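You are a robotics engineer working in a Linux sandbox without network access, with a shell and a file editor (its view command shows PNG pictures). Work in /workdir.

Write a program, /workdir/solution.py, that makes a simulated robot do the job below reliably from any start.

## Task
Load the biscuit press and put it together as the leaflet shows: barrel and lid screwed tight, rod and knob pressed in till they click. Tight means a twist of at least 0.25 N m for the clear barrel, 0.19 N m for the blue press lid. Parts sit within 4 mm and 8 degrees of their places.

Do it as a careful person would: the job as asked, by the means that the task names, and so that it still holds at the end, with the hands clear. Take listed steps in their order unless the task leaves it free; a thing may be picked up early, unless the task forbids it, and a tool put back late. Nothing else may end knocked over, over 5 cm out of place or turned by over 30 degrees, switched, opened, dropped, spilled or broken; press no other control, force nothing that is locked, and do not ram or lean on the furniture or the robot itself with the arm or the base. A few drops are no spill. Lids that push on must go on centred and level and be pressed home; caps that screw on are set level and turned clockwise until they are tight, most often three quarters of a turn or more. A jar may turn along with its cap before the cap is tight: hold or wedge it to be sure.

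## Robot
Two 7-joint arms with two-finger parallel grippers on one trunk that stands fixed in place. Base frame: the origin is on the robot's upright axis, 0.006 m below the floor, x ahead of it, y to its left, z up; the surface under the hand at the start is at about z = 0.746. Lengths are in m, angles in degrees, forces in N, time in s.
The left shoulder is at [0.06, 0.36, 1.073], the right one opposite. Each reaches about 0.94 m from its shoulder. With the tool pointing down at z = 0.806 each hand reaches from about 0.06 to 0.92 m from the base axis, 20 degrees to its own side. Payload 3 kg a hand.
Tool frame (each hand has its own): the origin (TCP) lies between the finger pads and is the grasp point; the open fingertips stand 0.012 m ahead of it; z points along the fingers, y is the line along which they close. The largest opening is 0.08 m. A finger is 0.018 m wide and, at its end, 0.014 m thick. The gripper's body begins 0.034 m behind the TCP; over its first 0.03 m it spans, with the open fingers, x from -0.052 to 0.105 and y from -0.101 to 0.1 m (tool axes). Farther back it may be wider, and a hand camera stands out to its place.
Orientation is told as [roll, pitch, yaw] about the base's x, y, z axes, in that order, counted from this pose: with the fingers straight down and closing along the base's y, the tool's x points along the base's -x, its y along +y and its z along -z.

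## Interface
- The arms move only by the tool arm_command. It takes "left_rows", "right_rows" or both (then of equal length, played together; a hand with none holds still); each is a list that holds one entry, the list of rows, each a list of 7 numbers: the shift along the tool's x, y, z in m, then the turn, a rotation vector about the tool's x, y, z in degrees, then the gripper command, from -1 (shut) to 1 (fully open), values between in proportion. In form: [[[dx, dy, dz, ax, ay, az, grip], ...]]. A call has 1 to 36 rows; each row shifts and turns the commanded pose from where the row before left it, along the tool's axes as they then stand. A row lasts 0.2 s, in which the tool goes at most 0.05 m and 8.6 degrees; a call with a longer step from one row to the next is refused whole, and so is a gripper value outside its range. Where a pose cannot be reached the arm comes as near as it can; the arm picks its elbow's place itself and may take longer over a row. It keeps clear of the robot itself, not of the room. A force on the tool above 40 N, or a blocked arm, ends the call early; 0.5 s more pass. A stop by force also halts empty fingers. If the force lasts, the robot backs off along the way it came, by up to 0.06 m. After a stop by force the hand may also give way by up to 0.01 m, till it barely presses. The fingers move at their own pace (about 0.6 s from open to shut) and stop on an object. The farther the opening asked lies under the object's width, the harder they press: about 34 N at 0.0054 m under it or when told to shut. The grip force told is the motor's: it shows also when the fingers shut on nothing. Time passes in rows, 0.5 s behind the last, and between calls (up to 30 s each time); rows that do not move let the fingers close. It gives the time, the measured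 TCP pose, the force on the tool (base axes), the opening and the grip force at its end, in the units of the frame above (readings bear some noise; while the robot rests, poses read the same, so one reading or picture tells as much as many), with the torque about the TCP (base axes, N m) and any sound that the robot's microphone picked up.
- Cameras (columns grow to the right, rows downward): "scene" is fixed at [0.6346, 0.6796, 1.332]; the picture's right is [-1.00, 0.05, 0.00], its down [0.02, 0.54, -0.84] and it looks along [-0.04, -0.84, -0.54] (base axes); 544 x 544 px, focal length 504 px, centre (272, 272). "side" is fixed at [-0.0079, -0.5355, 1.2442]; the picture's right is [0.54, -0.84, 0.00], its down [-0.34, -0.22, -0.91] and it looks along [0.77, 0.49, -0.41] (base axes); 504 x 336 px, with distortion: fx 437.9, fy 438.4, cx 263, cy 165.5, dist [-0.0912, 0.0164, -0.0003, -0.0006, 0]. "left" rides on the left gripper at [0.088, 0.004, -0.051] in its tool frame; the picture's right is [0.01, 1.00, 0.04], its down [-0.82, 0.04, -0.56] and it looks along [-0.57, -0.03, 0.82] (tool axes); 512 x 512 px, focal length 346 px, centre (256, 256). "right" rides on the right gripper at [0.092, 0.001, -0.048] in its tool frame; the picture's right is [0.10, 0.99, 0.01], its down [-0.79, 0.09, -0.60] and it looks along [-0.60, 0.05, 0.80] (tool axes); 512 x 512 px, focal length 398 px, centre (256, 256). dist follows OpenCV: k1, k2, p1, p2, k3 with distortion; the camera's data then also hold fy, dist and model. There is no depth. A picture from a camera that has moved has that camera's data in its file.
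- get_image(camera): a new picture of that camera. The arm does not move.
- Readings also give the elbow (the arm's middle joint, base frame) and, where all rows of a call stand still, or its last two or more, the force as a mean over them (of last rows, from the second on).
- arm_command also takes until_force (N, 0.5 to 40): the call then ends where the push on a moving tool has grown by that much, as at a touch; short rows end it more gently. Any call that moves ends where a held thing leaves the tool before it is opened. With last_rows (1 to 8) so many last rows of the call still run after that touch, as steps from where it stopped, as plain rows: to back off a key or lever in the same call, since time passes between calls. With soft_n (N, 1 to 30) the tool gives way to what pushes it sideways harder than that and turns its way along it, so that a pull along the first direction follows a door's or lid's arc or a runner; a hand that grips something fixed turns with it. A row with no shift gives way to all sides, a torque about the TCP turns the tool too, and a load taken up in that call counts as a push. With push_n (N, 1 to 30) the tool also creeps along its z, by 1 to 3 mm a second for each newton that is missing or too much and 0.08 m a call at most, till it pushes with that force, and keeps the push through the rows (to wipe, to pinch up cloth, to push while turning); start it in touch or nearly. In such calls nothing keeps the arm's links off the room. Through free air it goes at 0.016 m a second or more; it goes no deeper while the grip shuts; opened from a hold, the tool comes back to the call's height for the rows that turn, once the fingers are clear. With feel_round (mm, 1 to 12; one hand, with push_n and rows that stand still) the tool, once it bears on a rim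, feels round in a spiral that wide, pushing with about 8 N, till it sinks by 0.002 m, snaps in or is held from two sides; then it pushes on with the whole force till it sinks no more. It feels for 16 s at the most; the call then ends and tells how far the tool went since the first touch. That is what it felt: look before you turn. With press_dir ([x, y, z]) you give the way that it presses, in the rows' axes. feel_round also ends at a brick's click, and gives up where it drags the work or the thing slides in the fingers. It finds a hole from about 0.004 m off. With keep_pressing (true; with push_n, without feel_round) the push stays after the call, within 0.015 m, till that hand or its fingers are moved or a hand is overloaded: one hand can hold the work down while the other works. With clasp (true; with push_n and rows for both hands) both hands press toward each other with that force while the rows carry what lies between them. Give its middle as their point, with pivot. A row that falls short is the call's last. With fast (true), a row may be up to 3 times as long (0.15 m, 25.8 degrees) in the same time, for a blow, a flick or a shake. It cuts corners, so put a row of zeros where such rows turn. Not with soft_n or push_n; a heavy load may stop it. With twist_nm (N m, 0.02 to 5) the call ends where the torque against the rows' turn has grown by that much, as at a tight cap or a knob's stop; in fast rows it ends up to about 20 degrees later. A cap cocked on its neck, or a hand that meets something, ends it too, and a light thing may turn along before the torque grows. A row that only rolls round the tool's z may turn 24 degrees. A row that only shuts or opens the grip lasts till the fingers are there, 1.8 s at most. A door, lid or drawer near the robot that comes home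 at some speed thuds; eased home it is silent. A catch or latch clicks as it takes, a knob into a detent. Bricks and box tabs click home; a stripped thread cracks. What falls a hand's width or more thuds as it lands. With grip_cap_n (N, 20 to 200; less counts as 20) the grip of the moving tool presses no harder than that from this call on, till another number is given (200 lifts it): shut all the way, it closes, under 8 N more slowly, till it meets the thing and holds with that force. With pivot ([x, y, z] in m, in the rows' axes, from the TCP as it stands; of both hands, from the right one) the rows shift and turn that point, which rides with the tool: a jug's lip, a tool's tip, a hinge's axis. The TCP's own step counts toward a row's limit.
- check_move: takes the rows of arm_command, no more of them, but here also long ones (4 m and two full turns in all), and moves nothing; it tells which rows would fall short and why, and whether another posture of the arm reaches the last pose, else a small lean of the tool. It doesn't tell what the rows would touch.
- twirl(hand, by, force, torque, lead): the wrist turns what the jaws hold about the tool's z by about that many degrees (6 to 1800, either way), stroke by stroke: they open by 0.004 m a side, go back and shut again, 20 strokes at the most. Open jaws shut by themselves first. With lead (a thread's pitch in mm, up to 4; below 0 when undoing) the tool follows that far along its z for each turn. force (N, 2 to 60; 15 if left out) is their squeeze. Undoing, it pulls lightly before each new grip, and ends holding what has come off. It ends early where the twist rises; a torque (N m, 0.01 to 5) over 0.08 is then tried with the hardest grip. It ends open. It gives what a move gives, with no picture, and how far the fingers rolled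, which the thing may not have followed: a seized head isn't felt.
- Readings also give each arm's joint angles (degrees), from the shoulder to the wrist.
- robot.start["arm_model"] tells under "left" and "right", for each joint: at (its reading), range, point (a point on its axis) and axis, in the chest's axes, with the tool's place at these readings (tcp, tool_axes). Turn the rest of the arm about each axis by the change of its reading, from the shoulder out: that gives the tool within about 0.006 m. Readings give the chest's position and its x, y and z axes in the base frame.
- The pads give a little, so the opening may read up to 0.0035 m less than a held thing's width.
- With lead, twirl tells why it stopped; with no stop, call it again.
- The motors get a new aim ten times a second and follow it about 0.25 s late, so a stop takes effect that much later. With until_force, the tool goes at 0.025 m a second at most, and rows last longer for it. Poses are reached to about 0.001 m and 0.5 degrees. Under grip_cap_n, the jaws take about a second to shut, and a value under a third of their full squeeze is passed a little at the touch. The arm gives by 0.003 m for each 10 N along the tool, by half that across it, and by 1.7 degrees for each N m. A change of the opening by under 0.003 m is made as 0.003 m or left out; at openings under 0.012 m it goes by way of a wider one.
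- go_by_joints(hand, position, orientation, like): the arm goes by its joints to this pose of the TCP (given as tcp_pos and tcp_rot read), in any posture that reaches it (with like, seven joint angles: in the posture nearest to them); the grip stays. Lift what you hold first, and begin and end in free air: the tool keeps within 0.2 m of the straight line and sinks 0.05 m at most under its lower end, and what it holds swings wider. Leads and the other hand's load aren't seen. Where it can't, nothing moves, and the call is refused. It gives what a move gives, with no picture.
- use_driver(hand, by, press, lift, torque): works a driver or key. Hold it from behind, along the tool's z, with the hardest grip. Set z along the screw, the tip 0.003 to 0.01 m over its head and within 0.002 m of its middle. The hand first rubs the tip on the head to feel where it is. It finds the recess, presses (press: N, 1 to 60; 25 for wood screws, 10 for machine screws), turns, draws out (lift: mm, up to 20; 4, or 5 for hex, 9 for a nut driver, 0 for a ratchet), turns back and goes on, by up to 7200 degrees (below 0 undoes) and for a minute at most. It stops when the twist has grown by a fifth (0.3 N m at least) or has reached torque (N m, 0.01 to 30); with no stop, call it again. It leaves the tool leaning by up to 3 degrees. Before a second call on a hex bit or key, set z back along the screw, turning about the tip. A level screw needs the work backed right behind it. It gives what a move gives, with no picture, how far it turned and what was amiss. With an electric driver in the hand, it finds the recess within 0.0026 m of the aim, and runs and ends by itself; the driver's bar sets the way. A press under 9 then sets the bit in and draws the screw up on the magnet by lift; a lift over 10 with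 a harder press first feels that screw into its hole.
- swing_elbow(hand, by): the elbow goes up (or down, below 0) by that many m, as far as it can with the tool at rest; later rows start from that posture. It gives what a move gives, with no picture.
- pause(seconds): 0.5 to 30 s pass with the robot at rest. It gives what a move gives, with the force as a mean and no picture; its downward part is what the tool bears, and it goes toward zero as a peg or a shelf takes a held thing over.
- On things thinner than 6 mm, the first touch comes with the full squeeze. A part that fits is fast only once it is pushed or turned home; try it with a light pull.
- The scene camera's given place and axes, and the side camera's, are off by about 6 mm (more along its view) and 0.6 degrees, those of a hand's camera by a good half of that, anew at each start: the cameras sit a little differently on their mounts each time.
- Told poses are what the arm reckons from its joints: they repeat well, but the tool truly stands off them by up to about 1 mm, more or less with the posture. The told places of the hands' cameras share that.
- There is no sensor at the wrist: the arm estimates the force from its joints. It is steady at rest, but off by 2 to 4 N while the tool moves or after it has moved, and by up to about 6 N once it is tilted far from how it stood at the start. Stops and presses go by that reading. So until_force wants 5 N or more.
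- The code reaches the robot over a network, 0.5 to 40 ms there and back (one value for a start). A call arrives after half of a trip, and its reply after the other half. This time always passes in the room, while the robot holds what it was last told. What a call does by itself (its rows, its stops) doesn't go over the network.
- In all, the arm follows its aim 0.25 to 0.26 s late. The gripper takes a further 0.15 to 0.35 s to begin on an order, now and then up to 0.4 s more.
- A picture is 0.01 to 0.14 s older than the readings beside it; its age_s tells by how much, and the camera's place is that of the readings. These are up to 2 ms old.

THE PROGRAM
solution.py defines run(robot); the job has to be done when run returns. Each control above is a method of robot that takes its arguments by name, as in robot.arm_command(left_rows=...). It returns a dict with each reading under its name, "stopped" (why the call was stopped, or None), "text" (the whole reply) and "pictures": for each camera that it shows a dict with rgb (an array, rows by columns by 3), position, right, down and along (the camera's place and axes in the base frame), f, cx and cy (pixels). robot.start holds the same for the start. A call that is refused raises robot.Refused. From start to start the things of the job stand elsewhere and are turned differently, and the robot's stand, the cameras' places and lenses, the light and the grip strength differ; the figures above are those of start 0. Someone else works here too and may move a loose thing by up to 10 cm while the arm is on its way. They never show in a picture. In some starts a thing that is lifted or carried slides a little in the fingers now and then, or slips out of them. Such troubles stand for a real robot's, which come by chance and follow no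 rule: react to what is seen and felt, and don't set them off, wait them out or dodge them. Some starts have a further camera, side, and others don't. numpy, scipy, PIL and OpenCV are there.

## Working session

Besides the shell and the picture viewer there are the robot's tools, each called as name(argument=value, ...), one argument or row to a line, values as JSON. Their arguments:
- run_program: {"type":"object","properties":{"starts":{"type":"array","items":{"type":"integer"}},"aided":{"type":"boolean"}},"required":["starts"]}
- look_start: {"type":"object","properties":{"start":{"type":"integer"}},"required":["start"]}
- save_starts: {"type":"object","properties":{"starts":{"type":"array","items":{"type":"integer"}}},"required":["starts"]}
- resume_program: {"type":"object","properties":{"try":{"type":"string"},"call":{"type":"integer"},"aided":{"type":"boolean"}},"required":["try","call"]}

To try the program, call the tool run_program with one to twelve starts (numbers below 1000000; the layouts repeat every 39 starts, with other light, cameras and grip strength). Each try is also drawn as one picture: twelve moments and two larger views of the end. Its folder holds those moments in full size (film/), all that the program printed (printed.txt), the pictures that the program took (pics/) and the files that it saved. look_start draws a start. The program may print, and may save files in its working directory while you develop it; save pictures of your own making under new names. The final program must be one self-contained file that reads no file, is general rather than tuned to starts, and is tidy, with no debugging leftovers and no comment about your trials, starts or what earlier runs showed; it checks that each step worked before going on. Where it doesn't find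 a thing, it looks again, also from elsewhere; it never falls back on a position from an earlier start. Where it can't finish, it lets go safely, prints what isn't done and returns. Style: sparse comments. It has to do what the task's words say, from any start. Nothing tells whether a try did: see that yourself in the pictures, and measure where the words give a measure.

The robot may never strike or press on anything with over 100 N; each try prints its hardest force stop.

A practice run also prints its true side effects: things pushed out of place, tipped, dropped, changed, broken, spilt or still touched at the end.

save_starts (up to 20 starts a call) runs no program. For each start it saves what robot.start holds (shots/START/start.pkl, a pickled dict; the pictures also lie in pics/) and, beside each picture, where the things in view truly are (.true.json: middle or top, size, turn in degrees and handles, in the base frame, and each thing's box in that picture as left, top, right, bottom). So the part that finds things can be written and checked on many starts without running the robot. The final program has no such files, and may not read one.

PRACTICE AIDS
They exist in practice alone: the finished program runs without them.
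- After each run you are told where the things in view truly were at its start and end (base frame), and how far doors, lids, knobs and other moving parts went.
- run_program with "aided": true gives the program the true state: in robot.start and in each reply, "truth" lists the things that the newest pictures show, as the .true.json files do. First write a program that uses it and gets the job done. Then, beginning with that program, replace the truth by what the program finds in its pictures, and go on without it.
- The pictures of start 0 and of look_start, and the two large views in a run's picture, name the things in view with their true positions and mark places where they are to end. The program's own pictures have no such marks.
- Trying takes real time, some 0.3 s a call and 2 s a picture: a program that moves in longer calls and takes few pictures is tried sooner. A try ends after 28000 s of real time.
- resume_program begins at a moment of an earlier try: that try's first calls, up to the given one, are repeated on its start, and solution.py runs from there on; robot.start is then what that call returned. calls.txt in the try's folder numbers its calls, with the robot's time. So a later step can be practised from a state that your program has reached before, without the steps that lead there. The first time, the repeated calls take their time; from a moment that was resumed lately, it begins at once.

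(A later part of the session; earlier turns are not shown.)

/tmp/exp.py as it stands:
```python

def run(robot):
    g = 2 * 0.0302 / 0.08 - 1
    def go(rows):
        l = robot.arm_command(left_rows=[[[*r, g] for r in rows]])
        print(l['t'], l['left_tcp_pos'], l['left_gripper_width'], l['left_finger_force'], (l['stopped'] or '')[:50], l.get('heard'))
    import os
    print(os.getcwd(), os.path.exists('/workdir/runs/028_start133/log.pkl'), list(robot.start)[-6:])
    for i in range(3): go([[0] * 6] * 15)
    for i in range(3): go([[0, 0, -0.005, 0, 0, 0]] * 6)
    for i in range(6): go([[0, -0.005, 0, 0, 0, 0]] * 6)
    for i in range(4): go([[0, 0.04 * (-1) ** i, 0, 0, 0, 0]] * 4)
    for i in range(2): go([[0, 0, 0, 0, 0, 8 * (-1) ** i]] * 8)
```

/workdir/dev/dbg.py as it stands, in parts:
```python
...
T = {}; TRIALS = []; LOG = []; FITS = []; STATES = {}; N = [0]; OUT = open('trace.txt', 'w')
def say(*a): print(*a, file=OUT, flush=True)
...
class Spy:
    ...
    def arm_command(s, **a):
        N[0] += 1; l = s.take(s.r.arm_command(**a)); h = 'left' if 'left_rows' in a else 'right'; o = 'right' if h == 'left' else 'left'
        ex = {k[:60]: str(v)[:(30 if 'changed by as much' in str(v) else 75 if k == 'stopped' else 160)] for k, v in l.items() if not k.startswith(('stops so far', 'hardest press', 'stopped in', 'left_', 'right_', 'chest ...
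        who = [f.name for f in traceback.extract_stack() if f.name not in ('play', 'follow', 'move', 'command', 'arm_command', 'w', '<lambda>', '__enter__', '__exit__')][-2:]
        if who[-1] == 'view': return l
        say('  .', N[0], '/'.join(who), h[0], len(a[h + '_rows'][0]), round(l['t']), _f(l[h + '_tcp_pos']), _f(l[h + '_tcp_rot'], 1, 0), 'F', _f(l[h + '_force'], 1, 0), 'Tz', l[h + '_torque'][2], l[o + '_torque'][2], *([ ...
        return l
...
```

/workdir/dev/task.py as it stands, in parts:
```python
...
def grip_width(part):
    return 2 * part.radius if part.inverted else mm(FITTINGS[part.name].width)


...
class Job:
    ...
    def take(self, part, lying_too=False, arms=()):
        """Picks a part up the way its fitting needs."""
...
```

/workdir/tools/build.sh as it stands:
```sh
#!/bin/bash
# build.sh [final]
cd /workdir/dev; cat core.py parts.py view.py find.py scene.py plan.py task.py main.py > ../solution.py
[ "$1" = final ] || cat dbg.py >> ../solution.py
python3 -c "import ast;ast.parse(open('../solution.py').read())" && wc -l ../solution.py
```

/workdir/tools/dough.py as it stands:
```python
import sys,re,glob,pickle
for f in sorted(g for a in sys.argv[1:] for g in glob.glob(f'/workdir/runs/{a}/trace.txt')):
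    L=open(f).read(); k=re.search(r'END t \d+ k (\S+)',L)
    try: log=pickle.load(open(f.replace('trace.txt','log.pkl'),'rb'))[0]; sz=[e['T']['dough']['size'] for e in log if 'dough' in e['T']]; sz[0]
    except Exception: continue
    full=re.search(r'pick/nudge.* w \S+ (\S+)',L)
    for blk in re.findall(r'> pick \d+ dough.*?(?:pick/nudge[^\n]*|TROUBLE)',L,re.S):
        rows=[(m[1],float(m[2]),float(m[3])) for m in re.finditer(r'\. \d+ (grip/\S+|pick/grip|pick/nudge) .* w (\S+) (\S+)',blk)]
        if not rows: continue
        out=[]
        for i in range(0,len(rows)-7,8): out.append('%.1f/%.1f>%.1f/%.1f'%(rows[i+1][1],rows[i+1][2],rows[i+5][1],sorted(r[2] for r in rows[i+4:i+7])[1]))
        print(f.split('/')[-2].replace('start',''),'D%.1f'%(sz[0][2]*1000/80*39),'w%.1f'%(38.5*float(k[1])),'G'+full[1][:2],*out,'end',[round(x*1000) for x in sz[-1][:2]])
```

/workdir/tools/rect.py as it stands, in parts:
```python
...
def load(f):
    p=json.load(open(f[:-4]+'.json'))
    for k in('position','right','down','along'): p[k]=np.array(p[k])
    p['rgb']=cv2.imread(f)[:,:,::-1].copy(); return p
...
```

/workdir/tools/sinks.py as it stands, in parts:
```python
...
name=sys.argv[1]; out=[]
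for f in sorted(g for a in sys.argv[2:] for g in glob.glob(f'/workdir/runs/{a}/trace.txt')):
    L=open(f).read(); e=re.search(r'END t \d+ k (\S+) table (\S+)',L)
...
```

```bash
cd /workdir && cat dev/dbg.py && cat > tools/doff.py <<'E'
import sys,glob,pickle,numpy as np
for f in sorted(g for a in sys.argv[1:] for g in glob.glob(f'/workdir/runs/{a}/log.pkl')):
    try: log=pickle.load(open(f,'rb'))[0]
    except Exception: continue
    E=[e['T'] for e in log if 'dough' in e['T'] and 'barrel' in e['T'] and np.linalg.norm(np.subtract(e['T']['dough']['middle'],e['T']['barrel']['middle']))<0.02]
    if not E: continue
    d0=next(e['T']['dough'] for e in log if 'dough' in e['T'])
    off=lambda T:np.round(1000*np.subtract(T['dough']['middle'],T['barrel']['middle']),1)
    print(f.split('/')[-2],'size0',[round(x*1000) for x in d0['size']],'end',[round(x*1000) for x in E[-1]['dough']['size']],'first',off(E[0])[:2],'last',off(E[-1])[:2],'%.1f'%np.linalg.norm(off(E[-1])[:2]))
E
python3 tools/doff.py '070*' '075*' '077*' '094*' '096*'
```

```text
import pickle, traceback, time, os, json
T = {}; TRIALS = []; LOG = []; FITS = []; STATES = {}; N = [0]; OUT = open('trace.txt', 'w')
def say(*a): print(*a, file=OUT, flush=True)
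def _f(v, k=1000, d=1): return '[' + ' '.join(f'{x * k:.{d}f}' for x in np.ravel(v)) + ']'
class Spy:
    def __init__(s, robot):
        s.r = robot; s.start = s.take(robot.start); s.Refused = robot.Refused; s.resumed = s.start.get('t', 9) > 1
        if s.resumed: s.start = pickle.load(open('/workdir/runs/%s/log.pkl' % open('/workdir/resume.txt').read().split()[0], 'rb'))[3]
    def take(s, r):
        for t in r.get('truth', []):
            n = t['name'].split()[-1] if t['name'] != 'chilled dough log' else 'dough'; t['call'] = N[0]; T[n] = t
        return r
    def get_image(s, **a): N[0] += 1; return s.take(s.r.get_image(**a))
    def go_by_joints(s, **a): 
        h = a['hand']; was = _f(JOB.rig.reply[h + '_joint angles'], 1, 0)
        try: l = s.take(s.r.go_by_joints(**a))
        except s.Refused as e: say('  . JOINTS refused', was, e); raise
        N[0] += 1; say('  .', N[0], 'JOINTS', h[0], round(l['t']), was, _f(l[h + '_joint angles'], 1, 0), l['stopped'] or ''); return l
    def arm_command(s, **a):
        N[0] += 1; l = s.take(s.r.arm_command(**a)); h = 'left' if 'left_rows' in a else 'right'; o = 'right' if h == 'left' else 'left'
        ex = {k[:60]: str(v)[:(30 if 'changed by as much' in str(v) else 75 if k == 'stopped' else 160)] for k, v in l.items() if not k.startswith(('stops so far', 'hardest press', 'stopped in', 'left_', 'right_', 'chest', 'truth', 'pictures', 'text', 'left joints', 'right joints', 'arm_model')) and k != 't' and v is not None}
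        who = [f.name for f in traceback.extract_stack() if f.name not in ('play', 'follow', 'move', 'command', 'arm_command', 'w', '<lambda>', '__enter__', '__exit__')][-2:]
        if who[-1] == 'view': return l
        say('  .', N[0], '/'.join(who), h[0], len(a[h + '_rows'][0]), round(l['t']), _f(l[h + '_tcp_pos']), _f(l[h + '_tcp_rot'], 1, 0), 'F', _f(l[h + '_force'], 1, 0), 'Tz', l[h + '_torque'][2], l[o + '_torque'][2], *(['oz %.1f' % (1e3 * l[o + '_tcp_pos'][2])] if l[o + '_finger_force'] > 5 else []), 'w %.1f' % (1e3 * l[h + '_gripper_width']), l[h + '_finger_force'], ('!! %s' % ex) if ex else '', _f(l[h + '_joint angles'], 1, 0) if 'reach,' in str(ex) or 'travel' in who else '')
        return l
_view = Arm.view
def view(a):
    v = _view(a); v.n = N[0]; v.side = a.side
    if len(LOG) > 160: os.makedirs('more', exist_ok=True); cv2.imwrite(f'more/{N[0]}.png', v.image[..., ::-1].astype(np.uint8))
    LOG.append(dict(n=N[0], cam=(v.told.copy(), v.focal, v.centre), side=a.side, other=(a.other.pose, a.other.width), tool=v.tool, width=v.width, error=a.mount_error.copy(), k=Part.scale, table=JOB.scene.table, load={p.name: g for p, g in a.load.items()},
                    poses={p.name: p.pose.copy() for p in JOB.scene.placed()}, press=[p.name for p in JOB.press], T={n: t for n, t in T.items() if n in SHAPES}))
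    return v
Arm.view = view
_fit = fit
def fit(group, views, freedom, *a, **k):
    r = _fit(group, views, freedom, *a, **k); who = [f.name for f in traceback.extract_stack() if f.name[0] != '<' and f.name != 'fit_either_way'][-2]; p = group[-1]; c = (r.motion @ p.pose)[:3, 3]; A = k.get('axes', np.eye(3))
    if not views or who in ('spot', 'sharpen') or who == 'fitted' and traceback.extract_stack()[-3].name == '<lambda>': return r
    who = who.replace('fitted', 'calibrate')
    if who == 'locate' and p.bar and r.score < 0.35: return r
    FITS.append(dict(who=who, group={q.name: q.pose.copy() for q in group}, views=[v.n for v in views], freedom=freedom, cover={q.name: q.pose.copy() for q in k.get('cover', ())}, result=tuple(r)))
    t = T.get(p.name)
    if who == 'fit_press' and len(views) == 1 and 'axes' in k: say('   side', views[0].n, _f((c - p.centre) @ A), '%.2f' % r.score); return r
    say('  fit', who, p.name, [v.n for v in views][-3:], 'moved', _f((c - p.centre) @ A), 'rot %.1f' % sum(between(np.eye(4), r.motion)[1] @ A), ('err %s%s tilt %s' % (_f((c - t['centre']) @ A), '' if t['call'] >= views[0].n else '(old)', t.get('tilt'))) if t else '', 'grow %.1f%%' % (100 * r.growth) if r.growth else '', *(['mount', _f(r.mount[:3] + views[-1].error[:3]), _f(r.mount[3:], 1, 2)] if who == 'calibrate' else []), 'score %.2f %.2f' % (r.score, r.worst))
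    return r
def snapshot(name):
    S = JOB.scene
    STATES[N[0]] = dict(name=name, k=Part.scale, table=S.table, clutter=S.clutter, bare=S.bare, press=[p.name for p in S.press], clicks=JOB.rig.clicks,
        rev=S.parts['barrel'].reversible, parts={n: (None if p.pose is None else p.pose.copy(), p.stand) for n, p in S.parts.items()}, reply={k: v for k, v in JOB.rig.reply.items() if k not in ('pictures', 'truth')},
        arms=[dict(aim=a.aim.copy(), opening=a.opening, mount_error=a.mount_error.copy(), mount_slack=a.mount_slack, eye=a.eye, pitch=a.pitch, load={p.name: g for p, g in a.load.items()}) for a in JOB.arms])
def restore(job, st):
    S = job.scene; Part.scale, S.table, S.clutter, S.bare = st['k'], st['table'], st['clutter'], st['bare']; S.press[:] = [S.parts[n] for n in st['press']]
    for n, (pose, stand) in st['parts'].items(): S.parts[n].pose, S.parts[n].stand = pose, stand
    S.parts['barrel'].reversible = st.get('rev', True)
    for a, d in zip(job.arms, st['arms']): a.__dict__.update(d); a.load = {S.parts[n]: g for n, g in d['load'].items()}
def wrap(cls, name):
    f = getattr(cls, name)
    def w(s, *a, **k):
        say(' >', name, N[0], *[getattr(x, 'name', None) or getattr(x, 'side', None) or (x if isinstance(x, str) else '') for x in a])
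        try: return f(s, *a, **k)
        except Trouble as e: say(' <', name, N[0], 'TROUBLE', e); raise
    setattr(cls, name, w)
for _n in 'survey pick set_down screw try_lid sink click tighten_lid tighten_barrel'.split(): wrap(Job, _n)
_cand = Scene.candidates
def candidates(s, *a): s.found = _cand(s, *a); return s.found
Scene.candidates = candidates
_spot = Scene.spot
def spot(s, part, views, lost=()):
    r = _spot(s, part, views, lost); t = T.get(part.name); f = sorted(s.found, key=lambda x: -x[0]); b = f[0]
    rival = next((x[0] for x in f if x[2] is not None and np.linalg.norm(x[2][:3, 3] - b[2][:3, 3]) > 0.03), 0) if b[2] is not None else 0
    say('   spot', part.name, r and _f(part.centre, d=0), r and 'z%.1f' % part.pose[2, 2], part.stand, 'score %.2f rival %.2f' % (b[0], rival), *(['err', _f(part.centre - t['centre'], d=0) if r else t['centre'], 'tilt', t.get('tilt')] if t else []))
    return r
Scene.spot = spot
_update = Scene.update
def update(s, views):
    say('   presence', *['%s %.2f' % (p.name, s.presence(p, p.pose, views)) + ('/%.0f' % (1e3 * np.linalg.norm(p.centre - T[p.name]['centre'])) if p.name in T else '') for p in s.placed() if p not in s.press[1:]])
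    _update(s, views)
    if s.press and 'foot' in T: say('   press err', _f(s.press[0].centre - T['foot']['centre']), 'score %.2f' % agreement([(p, p.pose) for p in s.press if p.name in ('foot', 'lid')], views, np.zeros((1, 3)))[0])
Scene.update = update
_sight = Job.sight
def sight(s, arm, mate, views):
    (p, g), = arm.load.items(); _sight(s, arm, mate, views); h = arm.load[p]; A = turn(Z * (heading(arm.pose[:3, 1]) - 90))[:3, :3]
    d = between(np.eye(4), h @ np.linalg.inv(g))[1]; msg = ['  SIGHT', p.name, 'shift', _f(((arm.pose @ h)[:3, 3] - (arm.pose @ g)[:3, 3]) @ A), 'turn', _f(d, 1, 1)]
    if p.name in T and mate.name in T and min(T[p.name]['call'], T[mate.name]['call']) >= views[0].n:
        true = np.array(T[p.name]['centre']) - T[mate.name]['centre']
        msg += ['relerr', _f(((arm.pose @ h)[:3, 3] - mate.centre - true) @ A), 'blind', _f(((arm.pose @ g)[:3, 3] - mate.centre - true) @ A), 'tilt', T[p.name].get('tilt')]
    say(*msg)
Job.sight = sight
_try_on = Job.try_on
def try_on(s, arm, entry):
    n = N[0]; r = _try_on(s, arm, entry); say('  TRYON %.1f calls %d' % (r * 1e3, N[0] - n)); return r
Job.try_on = try_on
_init = Job.__init__; _steps = Job.steps
def init(s, r):
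    global JOB; JOB = s; _init(s, r)
def steps(s):
    def one(name, step):
        def w():
            snapshot(name); say('STEP', N[0], name)
            try: step()
            except Exception as e:
                snapshot(name); say('FAILED', N[0], name, repr(e)[:200], [f.name for f in traceback.extract_tb(e.__traceback__) if f.name not in ('w', '<lambda>', '__enter__')]); raise
        return name, w
    out = [one(*x) for x in _steps(s)]
    if s.rig.robot.resumed:
        d, n = open('/workdir/resume.txt').read().split()[:2]; N[0] = int(n); sts = pickle.load(open(f'/workdir/runs/{d}/log.pkl', 'rb'))[2]; st = sts[max(k for k in sts if k <= N[0])]; restore(s, st); s.rig.reply = st['reply']
        if 'exec' in open('/workdir/resume.txt').read():
            s.rig.reply = s.rig.robot.r.start
            for a in s.arms: a.aim = a.pose
            exec(open("/workdir/exp.py").read(), globals(), dict(s=s)); return []
        out = out[[x[0] for x in out].index(st['name']) - ('back' in open('/workdir/resume.txt').read()):]
        if 'only' in open('/workdir/resume.txt').read(): out = out[:int(open('/workdir/resume.txt').read().split('only')[1].split()[0])]
        if 'enrol' in open('/workdir/resume.txt').read():
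            p = s.parts[open('/workdir/resume.txt').read().split('enrol')[1].split()[0]]; p.pose = np.eye(4); s.enrol(p)
        if 'recover' in open('/workdir/resume.txt').read(): s.free_hands(); s.survey()
    return out
Job.__init__ = init; Job.steps = steps
_run = run
def run(robot):
    try:
        _run(Spy(robot))
        if T: JOB.rig.robot.get_image(camera='scene')
    except Exception: say('CRASH', traceback.format_exc()); print('CRASH')
    say('END t %.0f k %.4f table %.4f cpu %.0f' % (JOB.rig.reply['t'], Part.scale, JOB.scene.table or 0, time.process_time()))
    if 'foot' in T: say('SEAT', *[f"{n} {_f(np.array(T[n]['centre']) - [*T['foot']['centre'][:2], JOB.seat(p)], d=0)}{T[n].get('tilt') or ''}" for n, p in JOB.parts.items() if n in T and p in JOB.press])
    pickle.dump((LOG, FITS, STATES, {k: v for k, v in JOB.rig.robot.start.items() if k != 'truth'}), open('log.pkl', 'wb'))Traceback (most recent call last):
  File "/workdir/tools/doff.py", line 5, in <module>
    E=[e['T'] for e in log if 'dough' in e['T'] and 'barrel' in e['T'] and np.linalg.norm(np.subtract(e['T']['dough']['middle'],e['T']['barrel']['middle']))<0.02]
                                                                                                      ~~~~~~~~~~~~~~~^^^^^^^^^^
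KeyError: 'middle'
```

```bash
cd /workdir && sed -i "s/'middle'/'centre'/g" tools/doff.py && python3 tools/doff.py '070*' '075*' '077*' '094*' '096*' | sed 's/_start/_/' ; python3 tools/dough.py '075*' '077*' '094*' '096*'
```

```text
070_184 size0 [36, 36, 74] end [36, 36, 74] first [-1. -1.] last [-1.  1.] 1.4
070_190 size0 [36, 36, 75] end [36, 36, 75] first [-1.  1.] last [-1.  1.] 1.4
070_191 size0 [39, 39, 79] end [39, 39, 79] first [0. 1.] last [0. 1.] 1.0
070_192 size0 [38, 38, 77] end [38, 38, 77] first [0. 1.] last [0. 1.] 1.0
070_193 size0 [39, 39, 80] end [39, 39, 80] first [ 1. -2.] last [ 1. -1.] 1.4
070_194 size0 [36, 36, 74] end [36, 36, 74] first [-1.  1.] last [-1.  0.] 1.0
070_195 size0 [40, 40, 82] end [40, 40, 82] first [1. 1.] last [1. 1.] 1.4
070_196 size0 [41, 41, 85] end [41, 41, 85] first [0. 0.] last [-1.  0.] 1.0
070_197 size0 [37, 37, 76] end [37, 37, 76] first [ 0. -1.] last [ 0. -1.] 1.0
070_198 size0 [40, 40, 82] end [40, 40, 82] first [1. 0.] last [1. 0.] 1.0
075_199 size0 [40, 40, 83] end [40, 40, 83] first [ 1. -1.] last [0. 0.] 0.0
075_200 size0 [37, 37, 75] end [37, 37, 75] first [2. 0.] last [0. 1.] 1.0
075_201 size0 [39, 39, 80] end [39, 39, 80] first [1. 2.] last [1. 2.] 2.2
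075_202 size0 [40, 40, 83] end [40, 40, 83] first [-2. -1.] last [-1. -1.] 1.4
075_203 size0 [42, 42, 86] end [42, 42, 86] first [-1.  1.] last [-1.  1.] 1.4
075_204 size0 [41, 41, 84] end [41, 41, 84] first [0. 1.] last [0. 2.] 2.0
075_205 size0 [39, 39, 79] end [39, 39, 79] first [2. 1.] last [1. 0.] 1.0
075_206 size0 [38, 38, 77] end [38, 38, 77] first [ 1. -1.] last [ 1. -1.] 1.4
075_207 size0 [37, 37, 75] end [37, 37, 75] first [0. 0.] last [0. 0.] 0.0
075_208 size0 [40, 40, 82] end [40, 40, 82] first [1. 1.] last [1. 0.] 1.0
077_5010 size0 [41, 41, 84] end [41, 41, 84] first [ 0. -1.] last [ 0. -2.] 2.0
077_5013 size0 [37, 37, 77] end [37, 37, 77] first [ 0. -1.] last [-1. -1.] 1.4
077_5016 size0 [41, 41, 85] end [41, 41, 85] first [ 0. -1.] last [-1. -2.] 2.2
094_209 size0 [39, 39, 80] end [39, 39, 80] first [0. 2.] last [0. 2.] 2.0
094_210 size0 [41, 41, 85] end [41, 41, 85] first [1. 0.] last [ 0. -2.] 2.0
094_211 size0 [39, 39, 81] end [39, 39, 81] first [0. 2.] last [0. 1.] 1.0
094_212 size0 [41, 41, 84] end [41, 41, 84] first [-1.  1.] last [-2.  0.] 2.0
094_213 size0 [41, 41, 84] end [41, 41, 84] first [-1.  0.] last [1. 0.] 1.0
094_214 size0 [40, 40, 82] end [40, 40, 82] first [1. 0.] last [ 1. -1.] 1.4
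094_215 size0 [40, 40, 83] end [40, 40, 83] first [ 1. -1.] last [ 0. -1.] 1.0
094_217 size0 [38, 38, 78] end [38, 38, 78] first [2. 0.] last [ 0. -1.] 1.0
094_218 size0 [37, 37, 75] end [37, 37, 75] first [0. 2.] last [0. 2.] 2.0
096_219 size0 [41, 41, 85] end [41, 41, 85] first [-2.  0.] last [0. 1.] 1.0
096_221 size0 [36, 36, 75] end [36, 36, 75] first [1. 2.] last [0. 2.] 2.0
096_222 size0 [37, 37, 77] end [37, 37, 77] first [1. 1.] last [1. 1.] 1.4
096_223 size0 [36, 36, 74] end [36, 36, 74] first [0. 1.] last [1. 0.] 1.0
096_224 size0 [41, 41, 84] end [41, 41, 84] first [-2.  0.] last [ 1. -1.] 1.4
096_225 size0 [36, 36, 74] end [36, 36, 74] first [0. 1.] last [0. 1.] 1.0
096_226 size0 [39, 39, 81] end [39, 39, 81] first [0. 0.] last [-1.  1.] 1.4
096_227 size0 [42, 42, 86] end [42, 42, 86] first [-1.  1.] last [2. 0.] 2.0
096_228 size0 [42, 42, 86] end [42, 42, 86] first [ 0. -2.] last [ 0. -2.] 2.0
096_229 size0 [36, 36, 75] end [36, 36, 75] first [0. 1.] last [-1.  1.] 1.4
075_199 D40.5 w39.7 G27 34.2/4.3>34.2/1.1 47.8/0.0>30.4/4.3 end [40, 40]
075_200 D36.6 w36.0 G28 29.4/4.7>29.9/5.7 end [37, 37]
075_201 D39.0 w38.2 G32 33.8/3.5>33.8/2.9 end [39, 39]
075_202 D40.5 w39.8 G41 35.2/2.3>35.3/2.3 end [40, 40]
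075_203 D41.9 w41.0 G37 36.5/2.9>36.5/2.8 end [42, 42]
075_204 D41.0 w40.6 G34 34.3/4.8>34.3/5.0 end [41, 41]
075_205 D38.5 w38.0 G34 31.4/7.3>31.2/6.9 end [39, 39]
075_206 D37.5 w37.0 G40 25.8/15.4>32.3/0.4 45.3/0.1>27.0/3.4 end [38, 38]
075_207 D36.6 w36.1 G34 29.8/6.0>29.6/6.4 end [37, 37]
075_208 D40.0 w39.3 G34 34.8/2.8>34.8/2.4 end [40, 40]
077_5010 D41.0 w40.5 G32 35.6/2.9>35.6/2.6 end [41, 41]
077_5013 D37.5 w36.8 G35 30.4/7.1>30.4/6.6 end [37, 37]
077_5016 D41.4 w40.8 G29 36.1/3.5>35.9/2.7 end [41, 41]
077_5017 D36.1 w35.7 G30 30.8/0.0>31.5/0.5 43.7/0.1>25.5/7.1 end [36, 36]
077_5017 D36.1 w35.7 G30 29.0/1.7>29.0/1.4 26.9/4.0>26.9/3.7 end [36, 36]
077_5017 D36.1 w35.7 G30 30.4/0.8>30.4/0.6 25.9/8.1>25.5/6.8 end [36, 36]
094_209 D39.0 w38.4 G44 33.7/3.8>33.7/3.4 end [39, 39]
094_210 D41.4 w40.6 G29 30.2/12.4>35.8/1.0 45.8/0.1>32.4/3.6 end [41, 41]
094_211 D39.5 w39.0 G25 35.1/3.5>34.9/2.4 end [39, 39]
094_212 D41.0 w40.6 G40 35.2/3.3>35.2/3.3 end [41, 41]
094_213 D41.0 w40.3 G29 36.1/2.3>35.7/2.2 end [41, 41]
094_214 D40.0 w39.7 G25 34.2/4.4>33.9/4.3 end [40, 40]
094_215 D40.5 w39.9 G31 28.9/11.2>34.6/0.9 44.1/0.0>30.4/4.2 end [40, 40]
094_216 D37.5 w37.0 G40 32.5/3.0>32.5/3.1 end [37, 37]
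094_217 D38.0 w37.5 G41 31.9/4.8>31.9/4.4 end [38, 38]
094_218 D36.6 w36.1 G26 30.3/5.5>29.9/5.5 end [37, 37]
096_219 D41.4 w40.8 G43 36.1/3.1>36.1/2.4 end [41, 41]
096_221 D36.6 w36.0 G40 31.4/3.3>31.4/3.1 end [36, 36]
096_222 D37.5 w36.9 G34 31.9/3.2>31.9/3.4 end [37, 37]
096_223 D36.1 w35.4 G25 29.5/5.9>29.3/5.5 end [36, 36]
096_224 D41.0 w40.3 G37 36.0/3.4>36.0/3.0 end [41, 41]
096_225 D36.1 w35.7 G30 30.9/3.5>30.9/3.2 end [36, 36]
096_226 D39.5 w38.9 G28 34.6/2.9>34.5/2.7 end [39, 39]
096_227 D41.9 w41.5 G27 37.4/1.8>37.4/2.2 end [42, 42]
096_228 D41.9 w41.2 G30 36.9/2.6>36.9/2.8 end [42, 42]
096_229 D36.6 w35.8 G27 29.7/6.2>29.7/5.6 end [36, 36]
```

```bash
cd /workdir && for s in 5022 5024; do echo $s; ls runs/098_start$s/pics/*.png | sed 's/.*\///' | sort -n | tr '\n' ' ' | sed 's/.png//g; s/_left/l/g; s/_right/r/g'; echo; done; python3 - <<'E'
for s in range(5018,5028):
    L=[l.split() for l in open(f'/workdir/runs/098_start{s}/calls.txt')]
    t=[float(l[1]) for l in L]; d=[round(b-a,1) for a,b in zip([0]+t,t)]
    # dough grip: 8 still rows = 2.1 s followed by 0.9 x5
    print(s,[(L[i][0],d[i-2:i+6]) for i in range(2,len(d)-6) if 2.0<=d[i]<=2.3 and all(0.8<=x<=1.1 for x in d[i+1:i+6]) and L[i-1][3]=='arm_command' and L[i+2][3]=='arm_command'][:6])
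E
```

```text
5022
000l 000r 000_scene 000_side 005l 008l 011l 015l 018l 021l 025l 028l 031l 035l 038l 041l 045l 048l 051l 055l 058l 061l 066r 069r 073r 076r 080r 083r 087r 090r 093r 097r 100r 103r 107r 110r 113r 117r 120r 123r 134r 137r 154r 157r 161r 164r 167r 171r 176l 179l 182l 186l 189l 192l 197l 200l 211r 214r 217r 222l 237r 240r 250r 253r 268l 271l 276r 279r 299l 302l 305l 308l 311l 315l 318l 321l 324l 327l 330l 333l 336l 339l 343l 346l 349l 352l 355r 358r 361r 364r 367r 371r 374r 377r 380r 383r 386r 389r 392r 395r 398r 402r 405r 408r 412l 415l 432r 436r 440r 443r 454l 457l 460l 465r 470l 548r 551r 561l 564l 567l 572r 603l 606l 609l 613r 617r 668l 705l 708l 735r 738r 741r 746l 760l 763l 766l 770r 773r 783l 786l 790l 795r 810l 813l 816l 820l 823l 834r 837r 840r 845l 851r 861l 864l 867l 873l 895r 898r 909l 912l 915l 920r 985l 988l 991l 996r 999r 1004l 1096r 1099r 1109l 1112l 1115l 1120r 1134l 1137l 1140l 1145r 1148r 1159r 1162r 1173r 1176r 1185l 1188l 1191l 1196r 1209l 1212l 1215l 1220r 1223r 1232l 1235l 1238l 1243r 1255l 1259l 1262l 1267l 1288l 1291l 1294l 
5024
000l 000r 000_scene 000_side 005l 008l 011l 015l 018l 021l 025l 028l 031l 035l 038l 041l 045l 048l 052l 055l 059l 062l 066r 069r 072r 076r 079r 082r 086r 090r 093r 097r 100r 103r 107r 110r 113r 117r 120r 123r 134r 138r 144r 148r 164r 167r 170r 173r 177r 180r 185l 188l 192l 195l 198l 201l 206l 209l 219r 223r 226r 231l 252l 255l 265l 268l 289l 292l 295l 298l 302l 305l 308l 311l 314l 317l 320l 323l 326l 329l 333l 336l 339l 342l 345r 348r 351r 354r 357r 360r 363r 367r 370r 373r 376r 379r 382r 385r 388r 391r 394r 397r 401l 404l 422l 425l 442r 445r 449r 452r 463l 466l 469l 474r 480l 531r 534r 555l 558l 561l 564l 567l 570l 573l 576l 579l 582l 586l 589l 592l 595l 598l 601l 604l 607l 611r 614r 617r 620r 623r 626r 629r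 632r 635r 639r 642r 645r 648r 651r 654r 657r 660r 663r 668r 671r 686l 689l 693r 696r 706l 709l 712l 717r 723l 774l 777l 786r 789r 792r 797l 812r 815r 818r 822l 825l 876r 920l 923l 959r 962r 965r 970l 983l 986l 989l 993r 996r 1006l 1009l 1012l 1017r 1030l 1033l 1036l 1040l 1043l 1053r 1057r 1060r 1065l 1071r 1080l 1083l 1086l 1091l 1113r 1116r 1125l 1128l 1131l 1136r 1160l 1163l 1166l 1172r 1175r 1180l 1272r 1275r 1286l 1289l 1292l 1297r 1309l 1312l 1315l 1320r 1323r 1342l 1346l 1349l 1352l 1355l 1358l 1361l 1364l 1367l 1370l 1373l 1376l 1379l 1382l 1385l 1388l 1391l 1394l 1397r 1400r 1403r 1406r 1409r 1412r 1415r 1418r 1421r 1424r 1427r 1430r 1433r 1436r 1439r 1442r 1445r 1448r 1452r 1455r 1467r 1470r 1489l 1492l 1495l 1498l 1501l 1504l 1507l 1510l 1513l 1516l 1519l 1522l 1525l 1528l 1531l 1534l 1537l 1540l 1544r 1548r 1551r 1554r 1557r 1560r 1563r 1566r 1569r 1572r 1575r 1578r 1581r 1584r 1587r 1590r 1593r 1596r 1601r 1604r 1616r 1619r 1629l 1632l 1635l 1640r 1654l 1657l 1660l 1664r 1667r 1676l 1679l 1682l 1687r 1702r 1705r 1708r 1712r 1735r 1738r 1741r 
5018 [('542', [1.0, 1.3, 2.2, 0.9, 0.9, 1.0, 0.9, 0.9])]
5019 [('474', [1.1, 1.2, 2.1, 1.0, 1.0, 0.9, 0.9, 1.0]), ('987', [3.2, 0.9, 2.0, 1.1, 0.8, 0.9, 0.9, 1.0])]
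5020 [('680', [1.0, 1.4, 2.1, 0.9, 0.9, 0.9, 0.9, 0.9])]
5021 [('517', [2.1, 0.7, 2.2, 0.9, 1.0, 0.9, 0.9, 1.0]), ('526', [1.1, 0.5, 2.2, 0.9, 0.9, 1.0, 0.9, 1.0])]
5022 [('666', [1.2, 0.8, 2.2, 1.1, 0.9, 0.9, 1.0, 0.9])]
5023 [('819', [0.9, 1.3, 2.1, 0.9, 0.9, 0.9, 0.9, 0.9]), ('964', [1.1, 1.1, 2.1, 0.9, 0.9, 0.9, 0.9, 0.9]), ('972', [0.9, 1.7, 2.1, 0.9, 0.9, 0.9, 0.9, 0.9]), ('995', [1.5, 0.7, 2.2, 0.9, 0.9, 0.9, 0.9, 0.9]), ('1003', [1.1, 1.1, 2.1, 0.9, 0.9, 0.9, 0.9, 0.9]), ('1011', [0.9, 1.1, 2.1, 0.9, 0.9, 0.9, 0.9, 0.9])]
5024 [('876', [2.2, 0.7, 2.2, 0.9, 1.0, 0.9, 0.9, 1.0]), ('886', [0.9, 0.6, 2.1, 1.0, 0.9, 1.0, 0.9, 0.9]), ('895', [1.2, 0.7, 2.2, 0.9, 1.0, 0.9, 0.9, 1.0])]
5025 [('641', [1.4, 0.7, 2.2, 0.9, 0.9, 1.0, 0.9, 0.9]), ('789', [3.8, 1.7, 2.2, 1.1, 0.8, 0.9, 1.0, 0.9])]
5026 [('557', [1.6, 0.8, 2.1, 0.9, 0.9, 0.9, 1.0, 0.9])]
5027 []
```

```bash
cd /workdir && python3 - <<'E'
import cv2,numpy as np
rows=[]
for s,fs in ((5022,['708_left','735_right','738_right','741_right','760_left','763_left']),(5024,['923_left','959_right','962_right','965_right','983_left','986_left'])):
    ims=[cv2.imread(f'runs/098_start{s}/pics/{f}.png') for f in fs]
    rows.append(np.hstack([cv2.resize(i[40:440,130:390],(260,400)) for i in ims]))
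cv2.imwrite('/tmp/a.png',np.vstack(rows))
E
```

```text
(no output)
```

View /tmp/a.png

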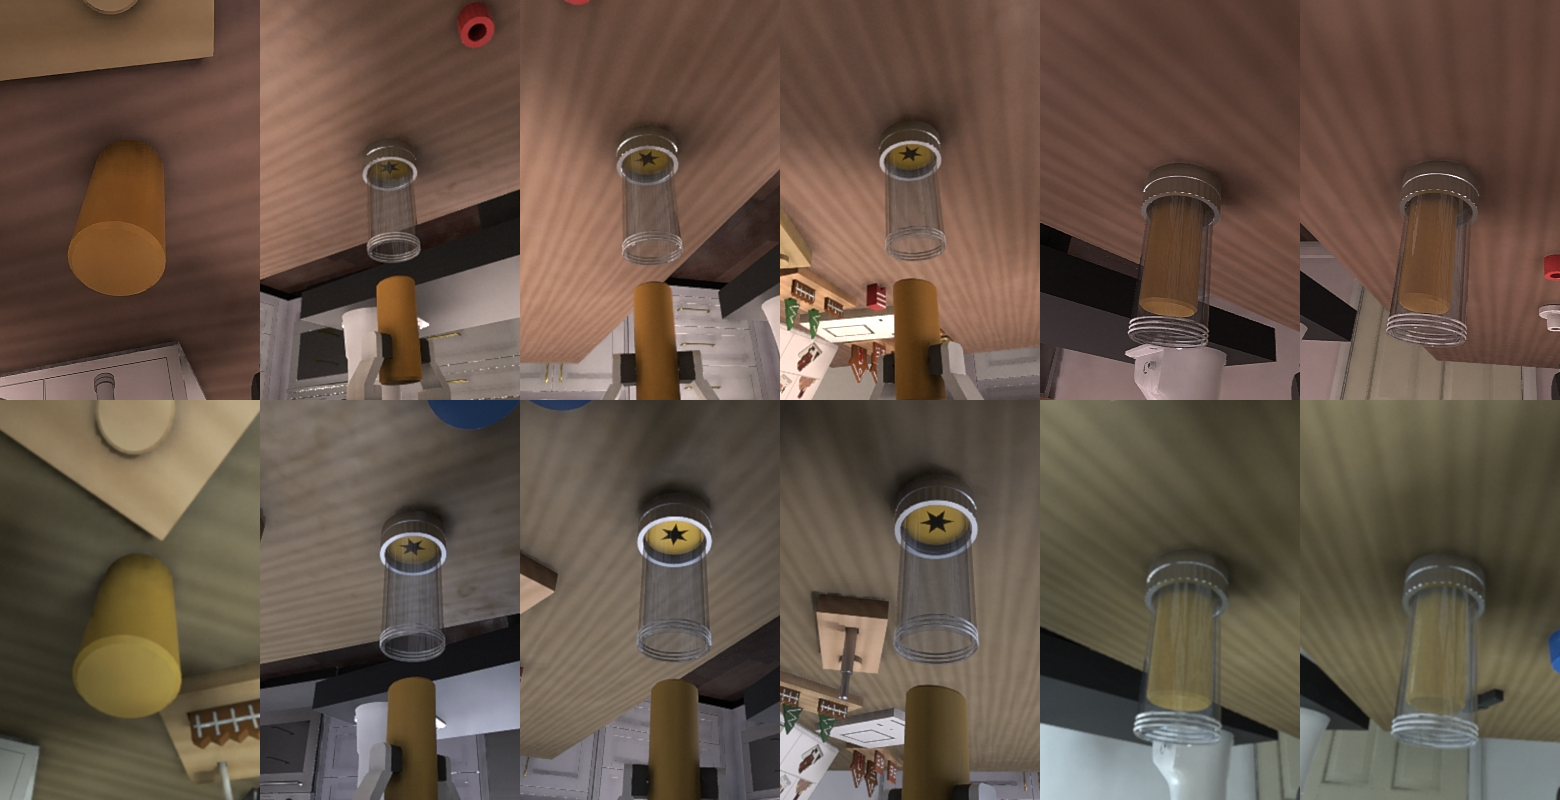

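```bash
cd /workdir; grep -H "STEP.*dough" runs/096_*/trace.txt runs/094_*/trace.txt | sed 's/runs\///; s/\/trace.txt//' | tr '\n' ';'; cat exp.py | head -30
```

```text
096_start219:STEP 750 load the dough;096_start221:STEP 713 load the dough;096_start222:STEP 473 load the dough;096_start223:STEP 463 load the dough;096_start224:STEP 502 load the dough;096_start225:STEP 483 load the dough;096_start226:STEP 666 load the dough;096_start227:STEP 477 load the dough;096_start228:STEP 642 load the dough;096_start229:STEP 690 load the dough;094_start209:STEP 504 load the dough;094_start210:STEP 493 load the dough;094_start211:STEP 505 load the dough;094_start212:STEP 474 load the dough;094_start213:STEP 464 load the dough;094_start214:STEP 621 load the dough;094_start215:STEP 464 load the dough;094_start217:STEP 459 load the dough;094_start218:STEP 454 load the dough;def go(s):
    for a in s.arms: a.opening=0.08; a.load={}
    s.rig.robot.get_image(camera='scene')
    d=np.array(T['foot']['centre'])-s.press[0].centre; d[2]=0
    for p in s.press: p.pose=shift(d)@p.pose
    h=s.parts['handle']; t=T['handle']; h.pose=s.scene.resting(h,shift(t['centre'])@turn(Z*t['yaw']))
    s.add('handle')
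go(s)
```

```bash
cd /workdir && for r in 094_start210 096_start229 096_start219; do echo $r; awk '/> pick [0-9]+ dough/{f=1} f&&/grip\/|pick\/grip|release|sink/{print} /STEP.*piston/{exit}' runs/$r/trace.txt | sed 's/\[[^]]*\] \[[^]]*\] F \[[^]]*\] Tz [^ ]* [^ ]*//' | cut -c1-150 | head -24; done
```

```text
094_start210
  . 504 grip/jaws r 1 780  w 49.0 0.0  
  . 505 grip/jaws r 1 781  w 30.2 12.4 !! {'stopped': 'stopped in row 1 (right hand): the held thing left the tool; the commanded '} 
  . 506 grip/jaws r 1 782  w 35.8 1.4  
  . 507 pick/grip r 8 784  w 35.5 1.0  
  . 508 pick/grip r 2 785  w 35.8 1.6  
  . 509 grip/squeeze r 2 786  w 35.8 0.9  
  . 510 grip/squeeze r 2 787  w 35.8 1.0  
  . 511 grip/squeeze r 2 788  w 35.8 1.2  
  . 512 pick/grip r 2 789  w 36.0 1.9  
  . 513 grip/jaws r 1 790  w 45.8 0.1  
  . 514 grip/jaws r 1 791  w 32.4 3.6 !! {'stopped': 'stopped in row 1 (right hand): the held thing left the tool; the commanded '} 
  . 515 grip/jaws r 1 792  w 32.4 3.9  
  . 516 pick/grip r 8 794  w 32.4 3.4  
  . 517 pick/grip r 2 795  w 32.4 3.6  
  . 518 grip/squeeze r 2 796  w 32.4 3.8  
  . 519 grip/squeeze r 2 797  w 32.4 3.8  
  . 520 grip/squeeze r 2 798  w 32.4 3.3  
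  . 521 pick/grip r 2 799  w 32.4 3.8  
 > sink 539 right  
  . 540 sink/trim r 1 832  w 32.2 3.7  
  . 542 release/jaws r 1 838  w 46.3 0.0  
  . 543 release/nudge r 1 839  w 46.3 0.1  
096_start229
  . 701 grip/jaws l 1 976  w 44.1 0.1  
  . 702 grip/jaws l 1 977  w 29.7 6.2 !! {'stopped': 'stopped in row 1 (left hand): the held thing left the tool; the commanded p'} 
  . 703 grip/jaws l 1 978  w 29.7 5.8  
  . 704 pick/grip l 8 980  w 29.7 5.8  
  . 705 pick/grip l 2 981  w 29.7 5.4  
  . 706 grip/squeeze l 2 982  w 29.7 5.8  
  . 707 grip/squeeze l 2 983  w 29.7 5.6  
  . 708 grip/squeeze l 2 984  w 29.7 6.4  
  . 709 pick/grip l 2 985  w 29.7 5.4  
 > sink 728 left  
  . 729 sink/trim l 1 1012  w 29.7 5.5  
  . 731 release/jaws l 1 1017  w 43.7 0.0  
  . 732 release/nudge l 1 1018  w 43.7 0.0  
096_start219
  . 761 grip/jaws r 1 1004  w 49.1 0.1  
  . 762 grip/jaws r 1 1006  w 36.1 3.1  
  . 763 pick/grip r 8 1008  w 36.1 2.5  
  . 764 pick/grip r 2 1009  w 36.1 2.7 !! {'stopped': 'stopped in row 2 (right hand): the held thing left the tool; the commanded '} 
  . 765 pick/grip r 1 1009  w 36.1 2.4  
  . 766 grip/squeeze r 2 1010  w 36.1 2.4  
  . 767 grip/squeeze r 2 1011  w 36.1 2.5  
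  . 768 grip/squeeze r 2 1012  w 36.1 2.3  
  . 769 pick/grip r 2 1013  w 36.1 3.1  
 > sink 792 right  
  . 793 sink/trim r 1 1045  w 36.1 3.0  
  . 795 release/jaws r 1 1052  w 49.5 0.0  
  . 796 release/nudge r 1 1053  w 49.5 0.0  
```

```bash
cd /workdir && cat > exp.py <<'E'
def go(s):
    d=s.parts['dough']
    class Done(Exception): pass
    def grip(arm, part, width=None, gently=False):
        R=s.rig.robot.r; h=arm.side
        def cmd(gs, dz=0, **k):
            r=R.arm_command(**{h+'_rows':[[[0,0,dz*(-1)**i,0,0,0,float(2*g/80-1)] for i,g in enumerate(gs)]]},**k)
            return 1e3*r[h+'_gripper_width'], r[h+'_finger_force'], bool(r['stopped'])
        w=1e3*grip_width(part)
        V=['slow13','fast13','fast7m','fast40','slow7m','fast25m']
        for i in range(120):
            v=V[i%len(V)]; gap=w-4.5; cap=20 if 'slow' in v else 200; start=min(80,gap+int(v[4:].rstrip('m')))
            cmd([gap+20],grip_cap_n=200); cmd([start]*3,grip_cap_n=200)
            a=cmd([gap]*6,dz=0.0003,grip_cap_n=cap) if v.endswith('m') else cmd([gap],grip_cap_n=cap)
            b=[cmd([gap]*4) for _ in range(3)]
            F=np.median([x[1] for x in b]); eff=b[-1][0]+F/0.75
            say('TRIAL',v,'gap %.1f'%gap,'first %+.1f/%.1f%s'%(a[0]-gap,a[1],'!'*a[2]),'then %+.1f/%.1f'%(b[-1][0]-gap,F),'eff %.1f'%eff)
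            if F<1.5: w-=3
            if w<17: break
        raise Done
    s.grip=grip
    try: s.take(d)
    except Done: pass
go(s)
E
echo "096_start227 477 exec" > resume.txt; bash tools/build.sh
```

```text
2311 ../solution.py
```

resume_program(
  try="096_start227",
  call=477,
  aided=true,
)

```text
start 227: the program ran to its end; ended at 1688 s after 732 calls; force stops 0; side effects: none; picture: runs/099_start227/film.png
truly, at the start (base frame, m): press foot middle [0.712, -0.052, 0.746], turned -100.0 degrees; star disc middle [0.666, 0.187, 0.768], turned 51.0 degrees; chilled dough log middle [0.753, 0.186, 0.776], turned -54.0 degrees; white piston middle [0.752, -0.218, 0.748], turned 149.0 degrees; red dosing collar middle [0.676, -0.29, 0.743], turned -124.0 degrees; black cross handle middle [0.458, -0.292, 0.741], turned -135.0 degrees; clear barrel middle [0.864, 0.12, 0.759], turned -123.0 degrees; piston rod middle [0.623, 0.116, 0.787], turned -135.0 degrees; blue press lid middle [0.587, -0.121, 0.747], turned -158.0 degrees; blue end knob middle [0.794, -0.014, 0.743], turned -72.0 degrees; parts holder middle [0.646, 0.153, 0.75], turned -122.0 degrees; biscuit chimney middle [0.632, 0.379, 0.753], turned -58.0 degrees; biscuit fence middle [0.795, 0.344, 0.757], turned -67.0 degrees; biscuit fence middle [0.833, 0.255, 0.757], turned -67.0 degrees; press leaflet middle [0.963, -0.128, 0.873], turned -102.0 degrees; biscuit rack middle [0.841, 0.311, 0.741], turned -67.0 degrees
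truly, at the end (base frame, m): press foot middle [0.48, -0.001, 0.746], turned -111.0 degrees; star disc middle [0.48, 0.0, 0.747], turned 101.0 degrees; chilled dough log middle [0.75, 0.183, 0.776], turned -56.0 degrees; white piston middle [0.752, -0.218, 0.748], turned 149.0 degrees; red dosing collar middle [0.676, -0.29, 0.743], turned -124.0 degrees; black cross handle middle [0.458, -0.292, 0.741], turned -135.0 degrees; clear barrel middle [0.48, -0.001, 0.803], turned 149.0 degrees; piston rod middle [0.623, 0.116, 0.787], turned -135.0 degrees; blue press lid middle [0.587, -0.12, 0.747], turned 141.0 degrees; blue end knob middle [0.794, -0.014, 0.743], turned -72.0 degrees; biscuit chimney middle [0.632, 0.379, 0.753], turned -58.0 degrees
The press is loaded and put together.
```

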